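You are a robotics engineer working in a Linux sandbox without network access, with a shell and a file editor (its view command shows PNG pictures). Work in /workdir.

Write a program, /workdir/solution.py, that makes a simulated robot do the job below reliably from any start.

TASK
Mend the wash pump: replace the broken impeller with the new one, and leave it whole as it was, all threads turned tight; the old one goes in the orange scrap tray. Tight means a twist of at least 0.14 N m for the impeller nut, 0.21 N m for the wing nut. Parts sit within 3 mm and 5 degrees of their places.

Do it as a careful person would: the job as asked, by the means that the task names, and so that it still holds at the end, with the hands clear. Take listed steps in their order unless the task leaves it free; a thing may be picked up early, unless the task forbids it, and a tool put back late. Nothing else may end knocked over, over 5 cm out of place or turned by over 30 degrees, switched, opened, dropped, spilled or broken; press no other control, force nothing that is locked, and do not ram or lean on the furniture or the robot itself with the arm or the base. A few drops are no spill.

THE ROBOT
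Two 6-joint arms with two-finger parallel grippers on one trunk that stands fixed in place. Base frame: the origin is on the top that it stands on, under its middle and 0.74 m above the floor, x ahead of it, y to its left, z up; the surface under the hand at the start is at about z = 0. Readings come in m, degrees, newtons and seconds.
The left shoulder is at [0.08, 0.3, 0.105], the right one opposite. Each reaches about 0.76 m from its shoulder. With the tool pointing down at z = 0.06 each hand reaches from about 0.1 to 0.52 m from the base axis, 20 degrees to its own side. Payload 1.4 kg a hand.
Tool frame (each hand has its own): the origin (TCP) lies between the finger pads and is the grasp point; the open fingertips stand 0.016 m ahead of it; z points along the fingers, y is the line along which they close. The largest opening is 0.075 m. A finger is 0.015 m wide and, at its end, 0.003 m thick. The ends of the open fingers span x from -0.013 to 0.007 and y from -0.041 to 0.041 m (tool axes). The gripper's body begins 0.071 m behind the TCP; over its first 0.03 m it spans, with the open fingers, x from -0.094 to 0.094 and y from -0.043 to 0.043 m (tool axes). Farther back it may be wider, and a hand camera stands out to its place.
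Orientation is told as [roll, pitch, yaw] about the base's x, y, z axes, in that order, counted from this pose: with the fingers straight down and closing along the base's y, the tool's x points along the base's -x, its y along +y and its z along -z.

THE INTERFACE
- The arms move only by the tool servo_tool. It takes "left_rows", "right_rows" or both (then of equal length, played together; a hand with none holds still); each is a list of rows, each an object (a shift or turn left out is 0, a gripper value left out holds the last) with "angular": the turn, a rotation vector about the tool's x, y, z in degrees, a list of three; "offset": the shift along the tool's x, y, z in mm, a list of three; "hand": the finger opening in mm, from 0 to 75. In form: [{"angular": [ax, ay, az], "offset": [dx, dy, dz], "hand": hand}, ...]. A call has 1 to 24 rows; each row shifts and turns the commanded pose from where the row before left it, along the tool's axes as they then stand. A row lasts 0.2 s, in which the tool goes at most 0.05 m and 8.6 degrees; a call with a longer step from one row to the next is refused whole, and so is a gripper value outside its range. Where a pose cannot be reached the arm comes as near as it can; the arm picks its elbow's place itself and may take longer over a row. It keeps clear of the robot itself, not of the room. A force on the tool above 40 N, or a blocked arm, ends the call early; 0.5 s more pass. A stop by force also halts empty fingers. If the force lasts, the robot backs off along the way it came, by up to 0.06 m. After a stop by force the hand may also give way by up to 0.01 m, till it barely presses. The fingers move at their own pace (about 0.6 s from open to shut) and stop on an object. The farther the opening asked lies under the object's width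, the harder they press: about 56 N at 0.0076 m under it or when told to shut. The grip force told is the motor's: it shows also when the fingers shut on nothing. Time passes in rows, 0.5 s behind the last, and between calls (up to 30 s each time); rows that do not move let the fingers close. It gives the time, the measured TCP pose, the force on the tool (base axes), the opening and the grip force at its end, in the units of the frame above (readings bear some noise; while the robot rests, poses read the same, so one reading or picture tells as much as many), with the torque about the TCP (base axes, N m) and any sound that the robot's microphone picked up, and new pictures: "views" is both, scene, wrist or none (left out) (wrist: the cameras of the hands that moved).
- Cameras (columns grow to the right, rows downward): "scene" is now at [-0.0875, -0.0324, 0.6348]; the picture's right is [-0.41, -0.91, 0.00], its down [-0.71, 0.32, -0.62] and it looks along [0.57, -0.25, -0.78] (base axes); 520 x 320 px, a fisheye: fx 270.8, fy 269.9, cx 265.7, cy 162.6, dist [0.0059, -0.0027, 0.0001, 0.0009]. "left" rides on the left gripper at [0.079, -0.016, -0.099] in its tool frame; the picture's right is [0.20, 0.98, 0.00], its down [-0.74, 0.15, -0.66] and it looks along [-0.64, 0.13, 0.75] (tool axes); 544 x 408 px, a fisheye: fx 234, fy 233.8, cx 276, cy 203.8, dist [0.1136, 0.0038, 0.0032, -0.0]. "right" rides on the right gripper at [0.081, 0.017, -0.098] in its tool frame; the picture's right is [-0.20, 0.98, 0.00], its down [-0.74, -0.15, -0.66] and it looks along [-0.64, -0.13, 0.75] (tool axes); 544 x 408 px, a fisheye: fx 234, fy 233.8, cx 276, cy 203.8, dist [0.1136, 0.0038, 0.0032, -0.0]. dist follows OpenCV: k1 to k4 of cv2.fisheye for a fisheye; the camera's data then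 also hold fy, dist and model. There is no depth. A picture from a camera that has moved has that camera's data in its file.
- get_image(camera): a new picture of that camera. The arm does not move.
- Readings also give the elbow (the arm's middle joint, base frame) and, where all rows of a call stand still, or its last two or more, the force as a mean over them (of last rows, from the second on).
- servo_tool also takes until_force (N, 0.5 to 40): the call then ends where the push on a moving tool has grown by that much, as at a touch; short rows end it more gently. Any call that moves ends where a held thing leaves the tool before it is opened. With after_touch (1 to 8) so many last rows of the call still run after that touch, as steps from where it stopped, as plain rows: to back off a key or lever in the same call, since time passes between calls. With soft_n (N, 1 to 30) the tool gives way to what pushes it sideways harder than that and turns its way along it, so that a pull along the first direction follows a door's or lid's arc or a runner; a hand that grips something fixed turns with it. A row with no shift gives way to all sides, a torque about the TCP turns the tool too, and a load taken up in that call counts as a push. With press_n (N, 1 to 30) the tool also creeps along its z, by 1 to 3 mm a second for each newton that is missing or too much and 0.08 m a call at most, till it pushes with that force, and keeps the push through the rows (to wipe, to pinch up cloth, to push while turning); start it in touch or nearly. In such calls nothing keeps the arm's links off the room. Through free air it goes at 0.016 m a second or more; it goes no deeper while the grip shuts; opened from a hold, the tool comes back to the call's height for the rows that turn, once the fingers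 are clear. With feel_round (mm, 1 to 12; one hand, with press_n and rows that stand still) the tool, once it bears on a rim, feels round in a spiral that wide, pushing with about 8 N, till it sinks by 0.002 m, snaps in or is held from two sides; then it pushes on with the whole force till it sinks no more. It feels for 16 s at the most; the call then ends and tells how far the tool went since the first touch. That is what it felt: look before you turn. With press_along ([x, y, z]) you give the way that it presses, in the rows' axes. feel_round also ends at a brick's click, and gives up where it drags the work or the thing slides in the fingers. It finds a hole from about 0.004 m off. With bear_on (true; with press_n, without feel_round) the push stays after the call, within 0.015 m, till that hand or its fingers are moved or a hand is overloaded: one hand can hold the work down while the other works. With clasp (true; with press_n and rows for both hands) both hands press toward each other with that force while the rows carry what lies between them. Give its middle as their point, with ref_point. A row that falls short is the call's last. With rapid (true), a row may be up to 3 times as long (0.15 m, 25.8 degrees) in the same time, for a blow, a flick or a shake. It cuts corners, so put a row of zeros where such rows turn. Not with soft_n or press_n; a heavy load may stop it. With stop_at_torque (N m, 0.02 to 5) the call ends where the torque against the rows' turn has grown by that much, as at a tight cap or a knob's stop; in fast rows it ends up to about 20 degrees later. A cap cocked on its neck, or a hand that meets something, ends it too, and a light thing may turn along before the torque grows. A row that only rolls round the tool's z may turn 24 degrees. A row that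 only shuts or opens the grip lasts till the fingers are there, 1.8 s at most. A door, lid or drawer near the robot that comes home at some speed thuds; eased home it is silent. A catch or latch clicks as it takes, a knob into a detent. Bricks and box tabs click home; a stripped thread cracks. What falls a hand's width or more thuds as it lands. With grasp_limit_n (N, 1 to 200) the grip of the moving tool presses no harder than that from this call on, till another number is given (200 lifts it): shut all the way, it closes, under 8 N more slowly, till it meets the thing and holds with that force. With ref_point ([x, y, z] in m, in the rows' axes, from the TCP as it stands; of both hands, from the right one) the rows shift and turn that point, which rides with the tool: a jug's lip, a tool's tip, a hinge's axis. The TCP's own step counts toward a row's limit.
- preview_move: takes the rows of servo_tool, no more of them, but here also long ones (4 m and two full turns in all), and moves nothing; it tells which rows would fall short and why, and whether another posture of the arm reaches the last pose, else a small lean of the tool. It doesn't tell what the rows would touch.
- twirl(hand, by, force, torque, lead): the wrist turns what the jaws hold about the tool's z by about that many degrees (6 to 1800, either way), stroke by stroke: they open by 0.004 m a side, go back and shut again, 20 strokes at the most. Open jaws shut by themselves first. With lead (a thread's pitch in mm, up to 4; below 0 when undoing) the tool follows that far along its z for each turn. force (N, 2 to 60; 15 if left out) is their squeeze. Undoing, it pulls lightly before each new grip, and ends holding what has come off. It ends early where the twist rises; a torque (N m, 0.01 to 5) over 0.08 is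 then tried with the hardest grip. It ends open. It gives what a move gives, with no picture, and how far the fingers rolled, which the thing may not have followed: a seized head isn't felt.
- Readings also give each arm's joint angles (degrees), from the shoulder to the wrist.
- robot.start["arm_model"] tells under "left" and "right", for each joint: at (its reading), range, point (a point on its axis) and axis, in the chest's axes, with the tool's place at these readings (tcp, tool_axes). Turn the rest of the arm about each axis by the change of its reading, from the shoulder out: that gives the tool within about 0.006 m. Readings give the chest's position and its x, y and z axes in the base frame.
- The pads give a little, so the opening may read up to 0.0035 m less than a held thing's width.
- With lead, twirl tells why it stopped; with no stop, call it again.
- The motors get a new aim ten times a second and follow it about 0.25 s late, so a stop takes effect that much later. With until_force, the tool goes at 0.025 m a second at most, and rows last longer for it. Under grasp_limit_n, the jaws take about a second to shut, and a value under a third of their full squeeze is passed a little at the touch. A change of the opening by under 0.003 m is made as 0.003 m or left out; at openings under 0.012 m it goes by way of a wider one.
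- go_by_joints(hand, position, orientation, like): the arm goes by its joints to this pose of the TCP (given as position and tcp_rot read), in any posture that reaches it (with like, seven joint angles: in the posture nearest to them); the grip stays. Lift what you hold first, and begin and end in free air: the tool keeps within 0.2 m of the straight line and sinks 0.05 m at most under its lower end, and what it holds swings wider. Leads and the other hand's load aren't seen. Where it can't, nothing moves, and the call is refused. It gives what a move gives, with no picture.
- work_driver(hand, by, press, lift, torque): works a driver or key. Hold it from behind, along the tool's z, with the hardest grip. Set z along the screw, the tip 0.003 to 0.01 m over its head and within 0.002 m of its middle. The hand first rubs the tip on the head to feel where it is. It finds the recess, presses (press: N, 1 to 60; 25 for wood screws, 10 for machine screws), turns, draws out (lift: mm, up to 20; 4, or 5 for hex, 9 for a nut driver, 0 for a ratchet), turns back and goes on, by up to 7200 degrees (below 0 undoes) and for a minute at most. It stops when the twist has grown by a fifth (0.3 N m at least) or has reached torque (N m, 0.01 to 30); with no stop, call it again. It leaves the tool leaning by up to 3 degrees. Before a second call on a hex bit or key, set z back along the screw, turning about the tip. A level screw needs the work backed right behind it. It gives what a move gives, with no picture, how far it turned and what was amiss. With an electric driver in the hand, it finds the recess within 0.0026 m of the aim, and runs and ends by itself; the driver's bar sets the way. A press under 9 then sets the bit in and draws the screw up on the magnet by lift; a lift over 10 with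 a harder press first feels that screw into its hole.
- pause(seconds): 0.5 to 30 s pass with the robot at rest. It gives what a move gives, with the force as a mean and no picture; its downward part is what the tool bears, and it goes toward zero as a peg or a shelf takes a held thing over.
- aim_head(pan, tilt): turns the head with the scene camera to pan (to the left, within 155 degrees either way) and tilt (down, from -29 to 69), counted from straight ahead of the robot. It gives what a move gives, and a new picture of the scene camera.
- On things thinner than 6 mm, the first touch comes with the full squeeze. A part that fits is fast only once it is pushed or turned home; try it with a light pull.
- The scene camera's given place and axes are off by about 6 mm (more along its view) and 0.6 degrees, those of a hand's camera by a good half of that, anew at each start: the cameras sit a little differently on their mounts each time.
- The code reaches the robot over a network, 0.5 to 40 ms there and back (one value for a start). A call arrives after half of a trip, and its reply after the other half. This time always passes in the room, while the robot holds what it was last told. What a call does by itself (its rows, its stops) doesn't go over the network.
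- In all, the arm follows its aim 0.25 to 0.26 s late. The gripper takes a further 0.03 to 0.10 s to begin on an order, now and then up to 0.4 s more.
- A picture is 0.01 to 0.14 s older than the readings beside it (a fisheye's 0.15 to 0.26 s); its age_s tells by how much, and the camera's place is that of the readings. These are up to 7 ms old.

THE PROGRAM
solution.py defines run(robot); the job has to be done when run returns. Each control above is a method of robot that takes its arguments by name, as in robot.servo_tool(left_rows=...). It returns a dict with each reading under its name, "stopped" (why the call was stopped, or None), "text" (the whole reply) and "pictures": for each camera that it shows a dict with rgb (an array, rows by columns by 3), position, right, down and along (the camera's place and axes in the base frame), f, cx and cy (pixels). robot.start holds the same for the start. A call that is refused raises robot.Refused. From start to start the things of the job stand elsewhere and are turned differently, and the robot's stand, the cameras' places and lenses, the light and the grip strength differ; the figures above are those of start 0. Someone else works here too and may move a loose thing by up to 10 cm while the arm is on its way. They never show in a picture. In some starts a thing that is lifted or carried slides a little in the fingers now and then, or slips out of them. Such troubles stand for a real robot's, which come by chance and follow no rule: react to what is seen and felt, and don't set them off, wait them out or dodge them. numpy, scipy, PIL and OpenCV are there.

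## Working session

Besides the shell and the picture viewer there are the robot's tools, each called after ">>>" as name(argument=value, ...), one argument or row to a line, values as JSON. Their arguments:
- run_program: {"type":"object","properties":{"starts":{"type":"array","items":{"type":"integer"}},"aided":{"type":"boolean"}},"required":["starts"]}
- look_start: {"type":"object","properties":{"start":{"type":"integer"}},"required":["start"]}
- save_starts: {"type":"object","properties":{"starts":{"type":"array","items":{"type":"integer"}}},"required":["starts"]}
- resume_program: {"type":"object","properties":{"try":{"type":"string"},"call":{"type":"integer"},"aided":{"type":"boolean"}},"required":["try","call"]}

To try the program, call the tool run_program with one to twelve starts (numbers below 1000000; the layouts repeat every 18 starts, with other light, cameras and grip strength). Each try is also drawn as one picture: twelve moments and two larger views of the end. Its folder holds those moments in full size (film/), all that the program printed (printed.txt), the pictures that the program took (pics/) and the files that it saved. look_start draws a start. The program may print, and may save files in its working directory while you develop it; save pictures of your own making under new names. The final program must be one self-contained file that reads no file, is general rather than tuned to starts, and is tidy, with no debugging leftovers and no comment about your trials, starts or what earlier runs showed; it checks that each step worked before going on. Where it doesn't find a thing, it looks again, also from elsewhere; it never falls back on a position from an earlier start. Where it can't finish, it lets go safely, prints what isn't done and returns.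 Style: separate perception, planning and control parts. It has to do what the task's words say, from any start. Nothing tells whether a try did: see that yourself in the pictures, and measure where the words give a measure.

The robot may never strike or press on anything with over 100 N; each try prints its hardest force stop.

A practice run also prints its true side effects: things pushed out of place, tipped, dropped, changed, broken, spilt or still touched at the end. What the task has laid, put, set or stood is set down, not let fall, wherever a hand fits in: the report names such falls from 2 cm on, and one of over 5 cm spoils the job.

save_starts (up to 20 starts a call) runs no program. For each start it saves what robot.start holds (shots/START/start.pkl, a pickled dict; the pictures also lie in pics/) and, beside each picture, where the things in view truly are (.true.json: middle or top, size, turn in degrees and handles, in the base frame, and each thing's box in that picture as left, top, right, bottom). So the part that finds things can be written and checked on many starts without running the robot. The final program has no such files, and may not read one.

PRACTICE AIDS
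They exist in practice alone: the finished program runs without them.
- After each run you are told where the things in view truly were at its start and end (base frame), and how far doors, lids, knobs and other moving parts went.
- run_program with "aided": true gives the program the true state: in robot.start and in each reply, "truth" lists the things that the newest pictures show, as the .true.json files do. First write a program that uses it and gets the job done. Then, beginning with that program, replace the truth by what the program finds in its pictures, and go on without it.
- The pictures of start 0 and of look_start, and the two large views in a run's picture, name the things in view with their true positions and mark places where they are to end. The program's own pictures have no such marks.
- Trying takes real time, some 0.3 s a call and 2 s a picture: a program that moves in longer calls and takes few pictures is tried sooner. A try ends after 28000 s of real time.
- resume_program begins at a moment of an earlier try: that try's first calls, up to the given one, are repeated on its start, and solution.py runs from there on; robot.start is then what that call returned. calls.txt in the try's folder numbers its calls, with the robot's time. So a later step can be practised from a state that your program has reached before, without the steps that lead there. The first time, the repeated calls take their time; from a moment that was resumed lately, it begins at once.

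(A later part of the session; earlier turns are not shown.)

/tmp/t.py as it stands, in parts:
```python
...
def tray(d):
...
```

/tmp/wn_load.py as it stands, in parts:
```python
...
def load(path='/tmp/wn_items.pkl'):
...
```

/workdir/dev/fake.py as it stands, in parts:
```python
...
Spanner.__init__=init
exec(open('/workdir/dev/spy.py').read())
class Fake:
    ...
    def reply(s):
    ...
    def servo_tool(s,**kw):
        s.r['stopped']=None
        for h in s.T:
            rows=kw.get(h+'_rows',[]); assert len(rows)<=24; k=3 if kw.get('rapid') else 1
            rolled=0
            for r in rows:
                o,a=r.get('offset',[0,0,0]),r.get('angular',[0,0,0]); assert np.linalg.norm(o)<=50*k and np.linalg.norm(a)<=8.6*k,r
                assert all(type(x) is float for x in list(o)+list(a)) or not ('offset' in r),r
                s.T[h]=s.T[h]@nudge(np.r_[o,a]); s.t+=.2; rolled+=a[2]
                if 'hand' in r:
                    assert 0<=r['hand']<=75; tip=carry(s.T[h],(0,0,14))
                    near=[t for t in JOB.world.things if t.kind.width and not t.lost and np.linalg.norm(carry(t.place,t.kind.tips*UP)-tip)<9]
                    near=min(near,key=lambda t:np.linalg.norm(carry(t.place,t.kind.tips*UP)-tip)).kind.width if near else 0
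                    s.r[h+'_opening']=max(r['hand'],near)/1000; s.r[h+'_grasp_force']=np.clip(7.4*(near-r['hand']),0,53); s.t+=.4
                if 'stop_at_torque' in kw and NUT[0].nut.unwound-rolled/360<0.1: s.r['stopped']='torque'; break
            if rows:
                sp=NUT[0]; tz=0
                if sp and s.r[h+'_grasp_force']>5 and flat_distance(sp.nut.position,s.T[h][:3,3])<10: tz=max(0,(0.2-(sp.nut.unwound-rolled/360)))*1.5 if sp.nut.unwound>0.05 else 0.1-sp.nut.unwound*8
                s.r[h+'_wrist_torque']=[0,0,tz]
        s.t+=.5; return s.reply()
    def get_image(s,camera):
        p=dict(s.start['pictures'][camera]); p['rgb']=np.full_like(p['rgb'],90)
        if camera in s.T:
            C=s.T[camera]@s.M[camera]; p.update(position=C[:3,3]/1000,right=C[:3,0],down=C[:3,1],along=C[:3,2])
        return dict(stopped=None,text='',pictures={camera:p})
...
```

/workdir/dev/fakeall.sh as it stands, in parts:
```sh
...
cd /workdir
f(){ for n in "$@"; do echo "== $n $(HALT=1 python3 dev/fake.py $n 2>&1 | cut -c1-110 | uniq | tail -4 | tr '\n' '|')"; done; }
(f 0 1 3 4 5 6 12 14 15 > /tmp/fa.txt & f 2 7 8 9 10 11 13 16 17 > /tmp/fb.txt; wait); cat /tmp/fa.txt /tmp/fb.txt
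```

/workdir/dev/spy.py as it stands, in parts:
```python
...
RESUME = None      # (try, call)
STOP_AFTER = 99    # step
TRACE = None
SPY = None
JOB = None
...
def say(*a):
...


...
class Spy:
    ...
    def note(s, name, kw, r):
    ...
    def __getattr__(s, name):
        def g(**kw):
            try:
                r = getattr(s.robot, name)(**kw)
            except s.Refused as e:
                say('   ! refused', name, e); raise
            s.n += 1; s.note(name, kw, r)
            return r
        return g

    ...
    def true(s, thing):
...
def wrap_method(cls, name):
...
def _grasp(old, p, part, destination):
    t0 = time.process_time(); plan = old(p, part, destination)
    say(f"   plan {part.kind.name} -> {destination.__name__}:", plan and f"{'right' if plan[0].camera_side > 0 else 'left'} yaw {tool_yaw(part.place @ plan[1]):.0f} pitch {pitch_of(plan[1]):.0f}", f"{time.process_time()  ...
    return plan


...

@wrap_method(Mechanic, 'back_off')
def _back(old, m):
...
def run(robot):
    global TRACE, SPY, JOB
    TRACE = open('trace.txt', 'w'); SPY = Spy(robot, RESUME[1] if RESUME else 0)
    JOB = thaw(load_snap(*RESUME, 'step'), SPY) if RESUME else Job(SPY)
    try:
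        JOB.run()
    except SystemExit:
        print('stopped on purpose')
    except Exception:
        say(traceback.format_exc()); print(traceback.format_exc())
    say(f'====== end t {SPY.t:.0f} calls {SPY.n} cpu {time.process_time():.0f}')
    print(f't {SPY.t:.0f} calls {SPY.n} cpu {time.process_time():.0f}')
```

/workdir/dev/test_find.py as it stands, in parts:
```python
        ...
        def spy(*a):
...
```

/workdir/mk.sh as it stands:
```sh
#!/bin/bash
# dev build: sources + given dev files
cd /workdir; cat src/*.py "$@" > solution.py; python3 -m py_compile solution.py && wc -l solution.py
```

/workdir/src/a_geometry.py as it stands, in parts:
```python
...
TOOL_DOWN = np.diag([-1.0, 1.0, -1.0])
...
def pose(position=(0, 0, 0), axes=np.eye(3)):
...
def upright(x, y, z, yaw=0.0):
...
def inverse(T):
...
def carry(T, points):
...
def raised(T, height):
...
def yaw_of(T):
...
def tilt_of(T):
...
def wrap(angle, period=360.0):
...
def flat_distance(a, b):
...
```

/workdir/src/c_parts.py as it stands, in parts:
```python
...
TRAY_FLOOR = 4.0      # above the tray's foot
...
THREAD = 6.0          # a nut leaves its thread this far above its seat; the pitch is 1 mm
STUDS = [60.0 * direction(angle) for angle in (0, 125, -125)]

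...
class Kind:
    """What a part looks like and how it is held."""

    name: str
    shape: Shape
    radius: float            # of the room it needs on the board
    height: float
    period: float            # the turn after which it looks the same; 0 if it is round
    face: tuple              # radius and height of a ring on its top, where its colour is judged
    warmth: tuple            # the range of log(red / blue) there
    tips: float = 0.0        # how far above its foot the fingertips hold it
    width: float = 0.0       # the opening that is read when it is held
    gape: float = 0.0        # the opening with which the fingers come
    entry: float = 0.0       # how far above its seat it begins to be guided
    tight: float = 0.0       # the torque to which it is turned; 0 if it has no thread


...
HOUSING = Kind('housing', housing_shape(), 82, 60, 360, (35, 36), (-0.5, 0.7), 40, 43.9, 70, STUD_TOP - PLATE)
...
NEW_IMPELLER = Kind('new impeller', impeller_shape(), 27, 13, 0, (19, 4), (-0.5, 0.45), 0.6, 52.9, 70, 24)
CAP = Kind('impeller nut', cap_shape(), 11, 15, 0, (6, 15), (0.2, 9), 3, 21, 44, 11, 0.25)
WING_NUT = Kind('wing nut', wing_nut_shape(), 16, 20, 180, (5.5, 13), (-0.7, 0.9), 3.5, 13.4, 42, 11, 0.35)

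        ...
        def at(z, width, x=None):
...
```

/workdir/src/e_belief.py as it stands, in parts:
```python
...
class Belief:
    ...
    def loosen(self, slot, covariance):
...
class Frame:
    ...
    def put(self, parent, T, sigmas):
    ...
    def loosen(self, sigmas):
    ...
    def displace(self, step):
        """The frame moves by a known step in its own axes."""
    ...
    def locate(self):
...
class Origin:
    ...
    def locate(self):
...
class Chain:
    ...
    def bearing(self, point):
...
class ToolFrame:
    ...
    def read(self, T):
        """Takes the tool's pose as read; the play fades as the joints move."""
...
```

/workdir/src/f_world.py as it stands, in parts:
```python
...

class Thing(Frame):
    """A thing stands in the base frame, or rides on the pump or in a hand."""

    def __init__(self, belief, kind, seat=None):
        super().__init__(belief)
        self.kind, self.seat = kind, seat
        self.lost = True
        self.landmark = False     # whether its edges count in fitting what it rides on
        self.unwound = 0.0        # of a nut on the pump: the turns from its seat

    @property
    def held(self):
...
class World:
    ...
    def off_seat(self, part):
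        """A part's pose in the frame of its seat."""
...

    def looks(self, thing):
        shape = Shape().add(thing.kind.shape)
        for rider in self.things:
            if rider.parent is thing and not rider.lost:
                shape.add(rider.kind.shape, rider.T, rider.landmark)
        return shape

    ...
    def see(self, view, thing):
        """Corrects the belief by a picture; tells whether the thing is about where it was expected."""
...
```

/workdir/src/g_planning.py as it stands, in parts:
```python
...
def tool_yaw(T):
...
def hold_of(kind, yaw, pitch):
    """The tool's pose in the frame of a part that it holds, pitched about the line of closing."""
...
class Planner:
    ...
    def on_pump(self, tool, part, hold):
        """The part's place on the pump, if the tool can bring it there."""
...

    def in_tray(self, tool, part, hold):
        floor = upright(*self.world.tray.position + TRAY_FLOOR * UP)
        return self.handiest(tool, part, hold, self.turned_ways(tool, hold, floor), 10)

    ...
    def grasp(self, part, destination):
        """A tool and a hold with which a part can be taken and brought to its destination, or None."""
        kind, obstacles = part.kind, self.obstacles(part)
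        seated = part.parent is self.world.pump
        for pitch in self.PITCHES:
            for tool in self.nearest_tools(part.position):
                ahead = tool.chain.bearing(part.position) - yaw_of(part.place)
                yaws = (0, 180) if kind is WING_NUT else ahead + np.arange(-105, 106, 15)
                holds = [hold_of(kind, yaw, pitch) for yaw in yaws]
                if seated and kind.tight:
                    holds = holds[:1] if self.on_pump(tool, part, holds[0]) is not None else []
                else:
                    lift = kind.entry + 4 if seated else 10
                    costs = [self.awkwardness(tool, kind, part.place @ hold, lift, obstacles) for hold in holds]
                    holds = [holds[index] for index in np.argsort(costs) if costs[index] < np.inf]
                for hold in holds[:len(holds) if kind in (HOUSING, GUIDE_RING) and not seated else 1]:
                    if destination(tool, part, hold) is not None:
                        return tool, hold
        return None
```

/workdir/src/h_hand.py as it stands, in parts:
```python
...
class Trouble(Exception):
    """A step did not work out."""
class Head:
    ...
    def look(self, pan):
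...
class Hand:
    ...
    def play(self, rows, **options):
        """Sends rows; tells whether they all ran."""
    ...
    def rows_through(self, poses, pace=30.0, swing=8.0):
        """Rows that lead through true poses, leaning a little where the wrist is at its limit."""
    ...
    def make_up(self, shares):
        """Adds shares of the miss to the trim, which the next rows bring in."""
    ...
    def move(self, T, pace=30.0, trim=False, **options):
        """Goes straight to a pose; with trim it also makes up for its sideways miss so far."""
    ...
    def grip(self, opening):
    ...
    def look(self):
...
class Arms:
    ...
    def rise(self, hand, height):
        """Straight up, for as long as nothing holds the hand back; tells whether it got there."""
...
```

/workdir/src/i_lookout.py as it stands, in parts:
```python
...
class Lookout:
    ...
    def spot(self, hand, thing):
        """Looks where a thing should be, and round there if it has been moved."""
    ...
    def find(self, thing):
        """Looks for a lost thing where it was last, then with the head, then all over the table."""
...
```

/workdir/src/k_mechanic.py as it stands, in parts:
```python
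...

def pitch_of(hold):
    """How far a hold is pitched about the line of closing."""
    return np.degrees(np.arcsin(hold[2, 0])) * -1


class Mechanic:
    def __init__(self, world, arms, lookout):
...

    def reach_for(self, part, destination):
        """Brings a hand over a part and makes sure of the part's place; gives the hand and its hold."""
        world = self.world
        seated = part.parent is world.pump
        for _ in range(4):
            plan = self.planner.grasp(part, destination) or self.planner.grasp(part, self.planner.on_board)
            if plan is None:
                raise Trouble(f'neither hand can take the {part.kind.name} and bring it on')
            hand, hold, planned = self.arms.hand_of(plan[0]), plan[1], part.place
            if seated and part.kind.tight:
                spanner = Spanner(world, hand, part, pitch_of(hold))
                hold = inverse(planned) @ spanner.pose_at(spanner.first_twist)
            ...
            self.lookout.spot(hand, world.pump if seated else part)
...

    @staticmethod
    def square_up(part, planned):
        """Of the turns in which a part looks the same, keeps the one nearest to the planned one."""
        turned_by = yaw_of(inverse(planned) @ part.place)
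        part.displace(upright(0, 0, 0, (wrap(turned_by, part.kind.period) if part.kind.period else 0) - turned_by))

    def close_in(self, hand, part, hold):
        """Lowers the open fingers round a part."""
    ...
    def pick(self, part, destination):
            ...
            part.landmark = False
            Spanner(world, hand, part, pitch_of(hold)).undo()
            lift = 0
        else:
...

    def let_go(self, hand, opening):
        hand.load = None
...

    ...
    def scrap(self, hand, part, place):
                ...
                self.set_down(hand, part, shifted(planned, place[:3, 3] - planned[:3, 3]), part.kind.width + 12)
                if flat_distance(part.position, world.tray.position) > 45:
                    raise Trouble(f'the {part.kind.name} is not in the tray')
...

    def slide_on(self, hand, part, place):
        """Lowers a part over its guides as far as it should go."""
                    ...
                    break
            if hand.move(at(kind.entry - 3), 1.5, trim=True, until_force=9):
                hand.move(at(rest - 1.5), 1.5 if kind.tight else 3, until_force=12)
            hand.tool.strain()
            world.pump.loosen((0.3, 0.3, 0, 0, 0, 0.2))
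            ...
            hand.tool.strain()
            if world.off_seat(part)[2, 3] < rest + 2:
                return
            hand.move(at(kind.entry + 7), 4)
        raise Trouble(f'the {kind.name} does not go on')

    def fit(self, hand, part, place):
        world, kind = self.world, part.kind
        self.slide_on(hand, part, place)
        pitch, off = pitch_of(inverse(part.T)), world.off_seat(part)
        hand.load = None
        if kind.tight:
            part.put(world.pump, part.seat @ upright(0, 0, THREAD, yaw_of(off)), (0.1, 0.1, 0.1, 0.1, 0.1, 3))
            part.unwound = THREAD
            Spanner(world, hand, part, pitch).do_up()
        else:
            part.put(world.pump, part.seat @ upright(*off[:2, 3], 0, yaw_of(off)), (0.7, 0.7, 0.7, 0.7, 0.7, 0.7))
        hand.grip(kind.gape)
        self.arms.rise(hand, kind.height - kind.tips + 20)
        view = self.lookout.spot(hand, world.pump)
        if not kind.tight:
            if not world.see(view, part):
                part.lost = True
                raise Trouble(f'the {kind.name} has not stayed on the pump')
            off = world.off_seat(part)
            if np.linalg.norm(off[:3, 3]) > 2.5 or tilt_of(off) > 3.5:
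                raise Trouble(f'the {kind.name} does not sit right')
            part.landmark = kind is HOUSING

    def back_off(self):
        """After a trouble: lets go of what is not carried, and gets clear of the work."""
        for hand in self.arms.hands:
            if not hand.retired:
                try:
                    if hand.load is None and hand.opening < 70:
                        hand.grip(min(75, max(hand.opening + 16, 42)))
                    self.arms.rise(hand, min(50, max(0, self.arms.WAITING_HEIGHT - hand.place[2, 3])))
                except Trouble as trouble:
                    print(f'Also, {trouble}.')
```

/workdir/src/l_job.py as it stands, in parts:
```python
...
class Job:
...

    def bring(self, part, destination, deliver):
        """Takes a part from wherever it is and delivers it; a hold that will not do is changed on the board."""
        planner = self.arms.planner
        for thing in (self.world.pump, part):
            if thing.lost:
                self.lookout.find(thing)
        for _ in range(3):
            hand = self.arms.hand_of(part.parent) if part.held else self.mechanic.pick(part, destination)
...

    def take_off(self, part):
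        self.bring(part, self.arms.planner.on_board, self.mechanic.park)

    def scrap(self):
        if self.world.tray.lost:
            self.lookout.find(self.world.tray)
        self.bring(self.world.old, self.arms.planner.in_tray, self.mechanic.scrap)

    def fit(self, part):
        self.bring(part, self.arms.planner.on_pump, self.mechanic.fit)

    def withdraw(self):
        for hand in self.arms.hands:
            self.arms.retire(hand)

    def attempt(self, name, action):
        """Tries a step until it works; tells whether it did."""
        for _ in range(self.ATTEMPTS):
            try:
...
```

```bash
cd /workdir; cat > src/j_nuts.py <<'E'
# ======================================================================================
# Control: turning a nut on the pump
# ======================================================================================

class Spanner:
    """Works a nut half a turn at a time. A twist is the tool's yaw from straight away from its arm."""

    LIGHT = 3.0           # how far under the nut's width the fingers are sent for spinning it
    SNUG = 0.09           # the torque that tells that the nut has come down on its seat
    EXTRA = 0.12          # asked beyond the nut's torque, since the reading includes the wrist's friction

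    def __init__(self, world, hand, nut, hold, way):
        self.world, self.hand, self.nut, self.way = world, hand, nut, way
        self.ahead = hand.chain.bearing(nut.position)
        self.usual_hold = self.hold = hold

    @property
    def twist(self):
        return wrap(tool_yaw(self.hand.aimed) - self.ahead)

    def early(self, twist):
        """Of the twists that are half a turn apart, the one that leaves room for a stroke."""
        return wrap(twist + 16 * self.way, 180) - 16 * self.way

    @property
    def first_twist(self):
        """Where the fingers take hold: for a wing nut, so that they bear on its wings."""
        if self.nut.kind.period:
            return self.early(yaw_of(self.nut.place) + self.way * WING_LAG - self.ahead)
        return -90.0 * self.way

    def pose_at(self, twist, lift=0.0):
        place = self.nut.place
        return raised(place @ upright(0, 0, 0, self.ahead + twist - tool_yaw(place @ self.hold)) @ self.hold, lift)

    def rows_to(self, twist, step, lift=0.0, lead=0.0):
        start = self.twist
        shares = np.linspace(0, 1, max(1, int(np.ceil(abs(twist - start) / step - 0.05))) + 1)[1:]
        poses = [self.pose_at(start + share * (twist - start), lift + share * lead) for share in shares]
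        self.hand.trim *= (0, 0, 1, 0, 0, 0)
        return self.hand.rows_through(poses, 40.0, 25.5)

    def turn_to(self, twist, step, hard=False, press=0.0, **options):
        """Shuts on the nut and turns it, following its thread; tells whether it went all the way."""
        hand, nut, start = self.hand, self.nut, self.twist
        height = np.clip(nut.unwound, 0, THREAD)
        lead = np.clip(nut.unwound + (twist - start) / 360, 0, THREAD) - height
        shut = [] if hand.squeeze > (35 if hard else 5) else [{'hand': 0.0 if hard else nut.kind.width - self.LIGHT}]
        done = hand.play(shut + self.rows_to(twist, step, -press, lead) + [{}], rapid=True, **options)
        nut.unwound += (self.twist - start) / 360
        nut.displace(upright(0, 0, np.clip(nut.unwound, 0, THREAD) - height, self.twist - start))
        return done

    def go_back(self, twist, look=False):
        """Opens and turns the hand alone, for a new stroke."""
        hand, self.hold = self.hand, self.usual_hold
        rows = [{'hand': float(self.nut.kind.gape)}] + self.rows_to(twist, 22.5) + [{}] * (1 + look)
        if not hand.play(rows, rapid=True):
            raise Trouble(f'the fingers have caught on the {self.nut.kind.name}')
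        hand.make_up((0, 0, 0.4, 0, 0, 0))
        self.world.pump.loosen((0.15, 0.15, 0, 0, 0, 0.1))
        if look:
            self.world.see(hand.look(), self.world.pump)
            hand.move(self.pose_at(twist), trim=True)

    def take_hold(self):
        """Shuts on the nut; where its wings are in the way, tries again a little further round."""
        hand, nut = self.hand, self.nut
        for _ in range(6):
            hand.grip(nut.kind.width - self.LIGHT)
            if hand.holds(nut.kind):
                if nut.kind.period:
                    astray = tool_yaw(hand.aimed) - self.way * WING_LAG - yaw_of(nut.place)
                    nut.displace(upright(0, 0, 0, wrap(astray, 180)))
                return
            if hand.opening < nut.kind.width:
                break
            self.go_back(self.early(self.twist - 30 * self.way))
        hand.grip(nut.kind.gape)
        nut.lost = True
        raise Trouble(f'the fingers do not get hold of the {nut.kind.name}')

    def take_hold_anew(self):
        self.go_back(self.early(self.twist - 30 * self.way))
        self.take_hold()

    def undo(self):
        """Turns the nut off its thread and lifts it off the pin."""
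        hand, nut = self.hand, self.nut
        self.take_hold()
        for stroke in range(24):
            seized = nut.unwound < 0.2 or nut.askew
            self.turn_to(90, 11.25 if seized and stroke == 0 else 22.5, hard=seized)
            if not hand.holds(nut.kind):
                self.take_hold_anew()
                continue
            if nut.unwound > THREAD + 0.25:
                hand.grip(nut.kind.width - 4.5)
                low = hand.place[2, 3]
                if hand.move(self.pose_at(90, nut.kind.entry - THREAD + 4), 1.5, until_force=9):
                    nut.displace(upright(0, 0, hand.place[2, 3] - low))
                    return
                hand.move(self.pose_at(90))
            self.go_back(-90, look=stroke % 4 == 0)
        raise Trouble(f'the {nut.kind.name} does not come off')

    def do_up(self):
        """Turns the nut, which the hand holds on its thread or on the start of it, down to its seat and tight."""
        hand, nut = self.hand, self.nut
        for stroke in range(40):
            starting, ending = nut.unwound > THREAD - 1.4, nut.unwound < 0.7
            step = 11.25 if starting or ending else 22.5
            stopped = not self.turn_to(-90, step, press=1.0 * starting, stop_at_torque=self.SNUG)
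            if not hand.holds(nut.kind):
                self.take_hold_anew()
            elif stopped and self.tighten():
                return
            elif nut.unwound < -2.2:
                break
            elif self.twist < -72:
                self.go_back(self.twist + 180, look=stroke % 4 == 1)
        nut.unwound, nut.askew = THREAD - 2, True
        raise Trouble(f'the {nut.kind.name} has not found its thread')

    def felt_torque(self, count):
        """The torque against doing the nut up, as a mean of some readings."""
        readings = [self.hand.torque[2]]
        for _ in range(count - 1):
            self.hand.play([{}])
            readings.append(self.hand.torque[2])
        return np.mean(readings)

    def tighten(self):
        """Turns the nut by small steps with the hardest grip till it is tight; tells False if it still runs free."""
        nut, target = self.nut, self.nut.kind.tight + self.EXTRA
        torque, most, free, strained = 0.0, 0.0, 0.0, 0.0
        while free < 30 and strained < 75:
            if self.twist < -100:
                self.go_back(self.twist + 180, look=True)
            step = np.clip(100 * (target - torque) + 1.5, 2.5, 10)
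            self.turn_to(self.twist - step, 5, hard=True)
            torque = self.felt_torque(2 if self.hand.torque[2] < target - 0.08 else 4)
            most = max(most, torque)
            if most < self.SNUG + 0.03:
                free += step
            elif nut.unwound > 2.5 and torque > 2 * self.SNUG:
                nut.askew = True
                raise Trouble(f'the {nut.kind.name} has gone on askew')
            elif torque < target:
                strained += step
            else:
                break
        if free >= 30:
            return False
        nut.displace(upright(0, 0, -np.clip(nut.unwound, 0, THREAD)))
        nut.unwound = 0.0
        if most < target - self.EXTRA / 2:
            raise Trouble(f'the {nut.kind.name} does not get tight')
        return True


E
python3 - <<'E'
s=open('src/c_parts.py').read()
s=s.replace("44, 11, 0.25)","44, 11, 0.14)").replace("42, 11, 0.35)","42, 11, 0.21)")
s=s.replace("# the torque to which it is turned; 0 if it has no thread","# the torque from which it is tight; 0 if it has no thread")
s=s.replace("STUDS = [","WING_LAG = 18.0       # fingers on a wing nut's hub bear on its wings when turned this far from them\nSTUDS = [")
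open('src/c_parts.py','w').write(s)

s=open('src/f_world.py').read()
s=s.replace("""turns from its seat
""","""turns from its seat
        self.askew = False        # of a nut on the pump: whether it has to come off again
""")
s=s.replace("""        self.landmark = False

    def in_fingers""","""        self.landmark = self.askew = False

    def in_fingers""")
s=s.replace("class Thing(Frame):\n    \"\"\"A thing stands in the base frame, or rides on the pump or in a hand.\"\"\"\n","class Thing(Frame):\n    \"\"\"A thing stands in the base frame, or rides on the pump or in a hand.\"\"\"\n")
open('src/f_world.py','w').write(s)

s=open('src/g_planning.py').read()
s=s.replace("yaws = (0, 180) if kind is WING_NUT","yaws = (-WING_LAG, 180 - WING_LAG) if kind is WING_NUT")
s=s.replace('''    def in_tray(self''','''    def spinning_hold(self, tool, nut):
        """The most upright hold with which a tool can turn a nut on the pump, or None."""
        holds = (hold_of(nut.kind, 0, pitch) for pitch in self.PITCHES)
        return next((hold for hold in holds if self.on_pump(tool, nut, hold) is not None), None)

    def in_tray(self''')
open('src/g_planning.py','w').write(s)

s=open('src/k_mechanic.py').read()
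a=s.index('def pitch_of'); b=s.index('class Mechanic')
s=s[:a]+s[b:]
s=s.replace('''    def reach_for(self, part, destination):
        """Brings a hand over a part and makes sure of the part's place; gives the hand and its hold."""''','''    def reach_for(self, part, destination, way=1):
        """Brings a hand over a part and makes sure of the part's place; gives the hand and its hold."""''')
s=s.replace("spanner = Spanner(world, hand, part, pitch_of(hold))","spanner = Spanner(world, hand, part, hold, way)")
s=s.replace("Spanner(world, hand, part, pitch_of(hold)).undo()","Spanner(world, hand, part, hold, 1).undo()")
s=s.replace('''            if hand.move(at(kind.entry - 3), 1.5, trim=True, until_force=9):
                hand.move(at(rest - 1.5), 1.5 if kind.tight else 3, until_force=12)
''','''            if hand.move(at(kind.entry - 3), 1.5, trim=True, until_force=9):
                hand.move(at(rest - 3), 1.5 if kind.tight else 3, until_force=9 if kind.tight else 12)
''')
s=s.replace('''            if world.off_seat(part)[2, 3] < rest + 2:
                return
            hand.move(at(kind.entry + 7), 4)
''','''            if world.off_seat(part)[2, 3] < rest + (2.5 if kind.tight else 2):
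                return
            if not self.draw_up(hand, at(kind.entry + 7), 1 if kind.tight else 3):
                if kind.tight:
                    return
                raise Trouble(f'the {kind.name} is stuck')
''')
s=s.replace('''        for _ in range(4):
            if not lift or hand.move(raised(start, lift), 4, until_force=15):
                break
        else:
            raise Trouble(f'the {kind.name} is stuck')
''','''        if lift and not self.draw_up(hand, raised(start, lift), 4):
            raise Trouble(f'the {kind.name} is stuck')
''')
s=s.replace('''    def let_go(self''','''    @staticmethod
    def draw_up(hand, T, tries):
        """Lifts a held part to a pose without pulling the pump along; tells whether it came."""
        return any(hand.move(T, 4, until_force=7 + 8 * (tries > 1)) for _ in range(tries))

    def let_go(self''')
a=s.index('    def fit(self'); b=s.index('    def back_off')
s=s[:a]+'''    def fit(self, hand, part, place):
        world, kind = self.world, part.kind
        self.slide_on(hand, part, place)
        hold, off = inverse(part.T), world.off_seat(part)
        hand.load = None
        if kind.tight:
            part.put(world.pump, part.seat @ upright(0, 0, THREAD, yaw_of(off)), (0.1, 0.1, 0.1, 0.1, 0.1, 3))
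            part.unwound = THREAD
            usual = self.planner.spinning_hold(hand.tool, part)
            spanner = Spanner(world, hand, part, hold if usual is None else usual, -1)
            spanner.hold = hold
            spanner.do_up()
        else:
            part.put(world.pump, part.seat @ upright(*off[:2, 3], 0, yaw_of(off)), (0.7, 0.7, 0.7, 0.7, 0.7, 0.7))
        self.leave(hand, part)

    def fasten(self, nut):
        """Goes on with a nut that is on its thread already."""
        hand, hold = self.reach_for(nut, self.planner.on_pump, -1)
        self.close_in(hand, nut, hold)
        spanner = Spanner(self.world, hand, nut, hold, -1)
        spanner.take_hold()
        spanner.do_up()
        self.leave(hand, nut)

    def leave(self, hand, part):
        """Lets go of a part on the pump and checks that it sits right."""
        world, kind = self.world, part.kind
        hand.grip(kind.gape)
        self.arms.rise(hand, kind.height - kind.tips + 20)
        view = self.lookout.spot(hand, world.pump)
        if kind.tight:
            part.loosen((0, 0, 2, 0, 0, 4))
        if not world.see(view, part) and not kind.tight:
            part.lost = True
            raise Trouble(f'the {kind.name} has not stayed on the pump')
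        off = world.off_seat(part)
        if np.linalg.norm(off[:3, 3]) > 2.5 or tilt_of(off) > 3.5:
            part.unwound, part.askew = np.clip(off[2, 3], 0, THREAD), True
            raise Trouble(f'the {kind.name} does not sit right')
        if kind.tight:
            part.put(world.pump, part.seat @ upright(0, 0, 0, yaw_of(off)), (0.1, 0.1, 0.1, 0.1, 0.1, 3))
        part.landmark = kind is HOUSING

'''+s[b:]
open('src/k_mechanic.py','w').write(s)

s=open('src/l_job.py').read()
s=s.replace('''    def bring(self, part, destination, deliver):
        """Takes a part from wherever it is and delivers it; a hold that will not do is changed on the board."""
        planner = self.arms.planner
        for thing in (self.world.pump, part):
            if thing.lost:
                self.lookout.find(thing)
''','''    def locate(self, *things):
        for thing in (self.world.pump,) + things:
            if thing.lost:
                self.lookout.find(thing)

    def bring(self, part, destination, deliver):
        """Takes a part from wherever it is and delivers it; a hold that will not do is changed on the board."""
        planner = self.arms.planner
''')
a=s.index('    def take_off'); b=s.index('    def withdraw')
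s=s[:a]+'''    def take_off(self, part):
        self.locate(part)
        if part.parent is not None or flat_distance(part.position, self.world.pump.position) < 130:
            self.bring(part, self.arms.planner.on_board, self.mechanic.park)

    def scrap(self):
        self.locate(self.world.tray, self.world.old)
        if not self.world.is_scrapped():
            self.bring(self.world.old, self.arms.planner.in_tray, self.mechanic.scrap)

    def fit(self, part):
        self.locate(part)
        if part.kind.tight and part.parent is self.world.pump and not part.askew:
            self.mechanic.fasten(part)
        else:
            self.bring(part, self.arms.planner.on_pump, self.mechanic.fit)

'''+s[b:]
open('src/l_job.py','w').write(s)

s=open('src/f_world.py').read()
s=s.replace('''    def looks(self''','''    def is_scrapped(self):
        """Whether the old impeller lies in the tray."""
        offset = carry(inverse(self.tray.place), self.old.position)
        return self.old.parent is None and np.abs(offset[:2]).max() < 32 and offset[2] < TRAY_FLOOR + 8

    def looks(self''')
open('src/f_world.py','w').write(s)
s=open('src/k_mechanic.py').read()
s=s.replace("if flat_distance(part.position, world.tray.position) > 45:","if not world.is_scrapped():")
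open('src/k_mechanic.py','w').write(s)

s=open('dev/spy.py').read()
s=s.replace("pitch {pitch_of(plan[1]):.0f}","pitch {-np.degrees(np.arcsin(plan[1][2, 0])):.0f}")
s=s.replace('''    try:
        JOB.run()''','''    for h in JOB.arms.hands:
        if not hasattr(h, 'trim'): h.trim, h.command, h.adrift, h.joint_angles = np.zeros(6), h.aim, True, list(robot.start[h.side + '_joint angles'])
    for t in JOB.world.things: t.__dict__.setdefault('askew', False)
    try:
        JOB.run()''')
s=s.replace('''@wrap_method(Mechanic, 'back_off')''','''@wrap_method(Spanner, 'felt_torque')
def _felt(old, s, *a):
    t = old(s, *a); m = [m for m in SPY.truth if m['name'] == 'wash pump motor']
    say(f"   felt {t:.3f} twist {s.twist:.1f} pump {m and m[0]['yaw']}", SPY.true(s.nut)); return t


@wrap_method(Mechanic, 'back_off')''')
open('dev/spy.py','w').write(s)

s=open('dev/fake.py').read()
s=s.replace("    def get_image(s,camera):","""    def go_by_joints(s,hand,position,orientation,like):
        s.T[hand]=pose(np.array(position)*1000,Rotation.from_euler('xyz',orientation,degrees=True).as_matrix()@TOOL_DOWN); s.r['stopped']=None; s.t+=.8; return s.reply()
    def get_image(s,camera):""")
s=s.replace("tz=max(0,(0.2-(sp.nut.unwound-rolled/360)))*1.5 if sp.nut.unwound>0.05 else 0.1-sp.nut.unwound*8","tz=0.05+max(0,(0.05-(sp.nut.unwound-rolled/360)))*2.3")
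open('dev/fake.py','w').write(s)
E
HALT=1 python3 dev/fake.py 5; grep -c . /tmp/fake5/trace.txt; grep felt /tmp/fake5/trace.txt | head -12; cat dev/fakeall.sh
```

```text
The pump is mended.
t 1205 calls 693 cpu 21
1057
   felt 0.050 twist -66.3 pump [] 
   felt 0.077 twist -76.3 pump [] 
   felt 0.141 twist -86.3 pump [] 
   felt 0.205 twist -96.3 pump [] 
   felt 0.250 twist -103.3 pump [] 
   felt 0.266 twist 74.2 pump [] 
   felt 0.050 twist -66.3 pump [] 
   felt 0.077 twist -76.3 pump [] 
   felt 0.141 twist -86.3 pump [] 
   felt 0.205 twist -96.3 pump [] 
   felt 0.269 twist -106.3 pump [] 
   felt 0.317 twist 66.1 pump [] 
#!/bin/bash
cd /workdir
f(){ for n in "$@"; do echo "== $n $(HALT=1 python3 dev/fake.py $n 2>&1 | cut -c1-110 | uniq | tail -4 | tr '\n' '|')"; done; }
(f 0 1 3 4 5 6 12 14 15 > /tmp/fa.txt & f 2 7 8 9 10 11 13 16 17 > /tmp/fb.txt; wait); cat /tmp/fa.txt /tmp/fb.txt
```

```bash
cd /workdir; python3 - <<'E'
s=open('src/j_nuts.py').read()
a=s.index('        torque, most, free, strained'); b=s.index('        if free >= 30')
s=s[:a]+'''        torque, free, strained = 0.0, 0.0, 0.0
        while torque < target and free < 30 and strained < 75:
            if self.twist < -100:
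                self.go_back(self.twist + 180, look=True)
            step = np.clip(100 * (target - torque) + 1.5, 2.5, 10)
            self.turn_to(self.twist - step, 5, hard=True)
            torque = self.felt_torque(2 if self.hand.torque[2] < target - 0.08 else 4)
            free, strained = (free + step, strained) if torque < 1.3 * self.SNUG else (0, strained + step)
            if nut.unwound > 2.5 and torque > 2 * self.SNUG:
                nut.askew = True
                raise Trouble(f'the {nut.kind.name} has gone on askew')
'''+s[b:]
s=s.replace("if most < target - self.EXTRA / 2:","if torque < target - self.EXTRA / 2:")
open('src/j_nuts.py','w').write(s)
s=open('src/k_mechanic.py').read()
s=s.replace('''    def draw_up(hand, T, tries):''','''    def draw_up(hand, T):''').replace("hand.move(T, 4, until_force=7 + 8 * (tries > 1)) for _ in range(tries))","hand.move(T, 4, until_force=8 if hand.load.kind.tight else 15) for _ in range(4))")
s=s.replace("self.draw_up(hand, at(kind.entry + 7), 1 if kind.tight else 3)","self.draw_up(hand, at(kind.entry + 7))").replace("self.draw_up(hand, raised(start, lift), 4)","self.draw_up(hand, raised(start, lift))")
open('src/k_mechanic.py','w').write(s)
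s=open('dev/spy.py').read()
s=s.replace("STOP_AFTER = 99    # step","STOP_AFTER = 99    # step\nTIME_CAP = 1550\nJob.ATTEMPTS = 4")
s=s.replace("            s.n += 1; s.note(name, kw, r)\n","            s.n += 1; s.note(name, kw, r)\n            if s.t > TIME_CAP: raise SystemExit\n")
open('dev/spy.py','w').write(s)
E
time dev/fakeall.sh; python3 dev/test_find.py | cut -c1-210
```

```text
== 0 The pump is mended.|t 1202 calls 693 cpu 21|
== 1 The pump is mended.|t 1216 calls 691 cpu 21|
== 3 The pump is mended.|t 1242 calls 706 cpu 22|
== 4 The pump is mended.|t 1236 calls 700 cpu 23|
== 5 The pump is mended.|t 1205 calls 693 cpu 20|
== 6 The pump is mended.|t 1217 calls 691 cpu 21|
== 12 The pump is mended.|t 1199 calls 692 cpu 19|
== 14 The pump is mended.|t 1231 calls 699 cpu 22|
== 15 The pump is mended.|t 1200 calls 690 cpu 20|
== 2 The pump is mended.|t 1242 calls 702 cpu 23|
== 7 The pump is mended.|t 1239 calls 703 cpu 22|
== 8 The pump is mended.|t 1218 calls 694 cpu 21|
== 9 The pump is mended.|t 1234 calls 700 cpu 22|
== 10 The pump is mended.|t 1229 calls 699 cpu 22|
== 11 The pump is mended.|t 1218 calls 691 cpu 21|
== 13 The pump is mended.|t 1242 calls 703 cpu 21|
== 16 The pump is mended.|t 1206 calls 691 cpu 20|
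== 17 The pump is mended.|t 1226 calls 696 cpu 21|
r1 |  motor 1 [0.62 0.62 0.41] 4.7s e[ 2. -0.] y0 | p tray 1 [0.64 0.64 0.61] 2.5s e[4. 1.] y-0 | peller 1 [0.81 0.81 0.43] 0.8s e[ 4. -2.] y-0
r3 |  motor 1 [0.66 0.66 0.66] 4.6s e[-5.  5.] y0 | p tray 1 [0.68 0.68 0.68] 2.8s e[-5.  7.] y1 | peller 1 [0.76 0.46 0.46] 0.9s e[-3.  4.] y0
r6 |  motor 1 [0.61 0.36 0.32] 4.5s e[-6.  2.] y0 | p tray 1 [0.55 0.53 0.4 ] 2.7s e[-3.  1.] y0 | peller 1 [0.8  0.55 0.4 ] 0.8s e[-5. -0.] y-0
r12 |  motor 1 [0.6 0.6 0.6] 4.2s e[8. 1.] y-0 | p tray 0 [0.47 0.46 0.45] 2.3s | peller 1 [0.81 0.8  0.73] 0.9s e[10.  1.] y0
r14 |  motor 1 [0.63 0.63 0.35] 4.4s e[-7. -3.] y0 | p tray 1 [0.72 0.7  0.58] 2.4s e[-7. -4.] y0 | peller 1 [0.89 0.67 0.67] 0.9s e[-4. -5.] y0
r15 |  motor 1 [0.63 0.63 0.63] 4.6s e[ 3. -3.] y0 | p tray 1 [0.64 0.64 0.51] 2.0s e[ 5. -2.] y-2 | peller 1 [0.75 0.74 0.42] 0.8s e[ 6. -5.] y-0
s0 |  motor 1 [0.64 0.63 0.36] 4.5s e[-1.  0.] y0 | p tray 0 [0.6  0.47 0.4 ] 2.3s | peller 1 [0.77 0.77 0.67] 0.8s e[ 2. -1.] y0
s1 |  motor 1 [0.63 0.63 0.35] 4.6s e[ 2. -1.] y-0 | p tray 1 [0.68 0.65 0.55] 2.4s e[ 5. -1.] y2 | peller 1 [0.79 0.58 0.47] 0.9s e[ 4. -3.] y0
s2 |  motor 1 [0.67 0.67 0.36] 4.0s e[-3. -8.] y-0 | p tray 1 [0.56 0.56 0.55] 2.2s e[-3. -8.] y1 | peller 1 [0.8  0.79 0.53] 0.8s e[ -3. -10.] y0
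s3 |  motor 1 [0.63 0.63 0.37] 4.6s e[-5.  5.] y0 | p tray 1 [0.72 0.7  0.7 ] 2.8s e[-5.  7.] y0 | peller 1 [0.8  0.41 0.41] 0.9s e[-4.  4.] y-0
s4 |  motor 1 [0.63 0.46 0.31] 4.4s e[-3.  1.] y0 | p tray 1 [0.7  0.62 0.6 ] 1.4s e[-2.  0.] y-0 | peller 1 [0.73 0.46 0.45] 0.9s e[ 0. -2.] y0
s5 |  motor 1 [0.65 0.65 0.65] 4.0s e[ 9. -1.] y0 | p tray 1 [0.6  0.6  0.56] 2.6s e[14. -1.] y2 | peller 1 [0.75 0.75 0.74] 0.8s e[12. -3.] y-0
s6 |  motor 1 [0.61 0.59 0.44] 4.4s e[-6.  3.] y0 | p tray 1 [0.58 0.58 0.57] 2.3s e[-2.  3.] y1 | peller 1 [0.79 0.52 0.38] 0.7s e[-4.  0.] y0
s7 |  motor 1 [0.63 0.63 0.4 ] 3.6s e[3. 4.] y-0 | p tray 1 [0.56 0.54 0.5 ] 2.1s e[3. 5.] y-0 | peller 1 [0.83 0.82 0.45] 0.7s e[5. 3.] y0
s8 |  motor 1 [0.65 0.64 0.64] 3.7s e[ 1. -3.] y-0 | p tray 1 [0.6  0.59 0.56] 1.7s e[-1. -2.] y1 | peller 1 [0.83 0.43 0.42] 0.7s e[ 0. -4.] y0
s9 |  motor 1 [0.63 0.63 0.63] 3.7s e[-1. -5.] y-1 | p tray 1 [0.6  0.59 0.58] 1.7s e[-5. -3.] y-1 | peller 1 [0.81 0.61 0.46] 0.7s e[-2. -6.] y-0
s10 |  motor 1 [0.63 0.63 0.63] 3.3s e[9. 9.] y1 | p tray 1 [0.56 0.55 0.53] 1.8s e[6. 7.] y-1 | peller 1 [0.83 0.83 0.82] 0.8s e[14.  5.] y0
s11 |  motor 1 [0.62 0.51 0.35] 4.2s e[-4.  1.] y-0 | p tray 1 [0.67 0.65 0.54] 2.0s e[-4.  3.] y2 | peller 1 [0.84 0.84 0.49] 0.8s e[-2.  1.] y0
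s12 |  motor 1 [0.64 0.64 0.37] 4.1s e[ 9. -2.] y0 | p tray 0 [0.61 0.6  0.48] 2.1s | peller 1 [0.82 0.38 0.36] 0.7s e[11. -2.] y-0
s13 |  motor 1 [0.67 0.66 0.35] 3.6s e[-1. -6.] y1 | p tray 0 [0.42 0.36 0.36] 2.0s | peller 1 [0.83 0.83 0.48] 0.7s e[ 1. -7.] y0
s14 |  motor 1 [0.62 0.62 0.38] 4.0s e[-4. -3.] y1 | p tray 1 [0.72 0.71 0.54] 1.7s e[-3. -4.] y-0 | peller 1 [0.71 0.7  0.42] 0.8s e[-0. -6.] y0
s15 |  motor 1 [0.64 0.64 0.64] 3.6s e[ 3. -6.] y0 | p tray 1 [0.59 0.58 0.58] 1.8s e[ 6. -5.] y1 | peller 1 [0.75 0.43 0.42] 0.8s e[ 5. -7.] y-0
s16 |  motor 1 [0.64 0.64 0.64] 3.8s e[-5.  0.] y0 | p tray 1 [0.61 0.61 0.58] 2.1s e[-0.  0.] y2 | peller 1 [0.77 0.43 0.42] 0.8s e[-3. -1.] y0
s17 |  motor 1 [0.64 0.64 0.34] 3.0s e[-6.  2.] y1 | p tray 1 [0.54 0.53 0.5 ] 2.2s e[-1.  4.] y1 | peller 1 [0.83 0.59 0.4 ] 0.7s e[-3.  2.] y0
real	3m15.202s
user	6m21.695s
sys	0m2.853s
```

```bash
cd /workdir; ./mk.sh dev/spy.py
```

```text
2216 solution.py
```

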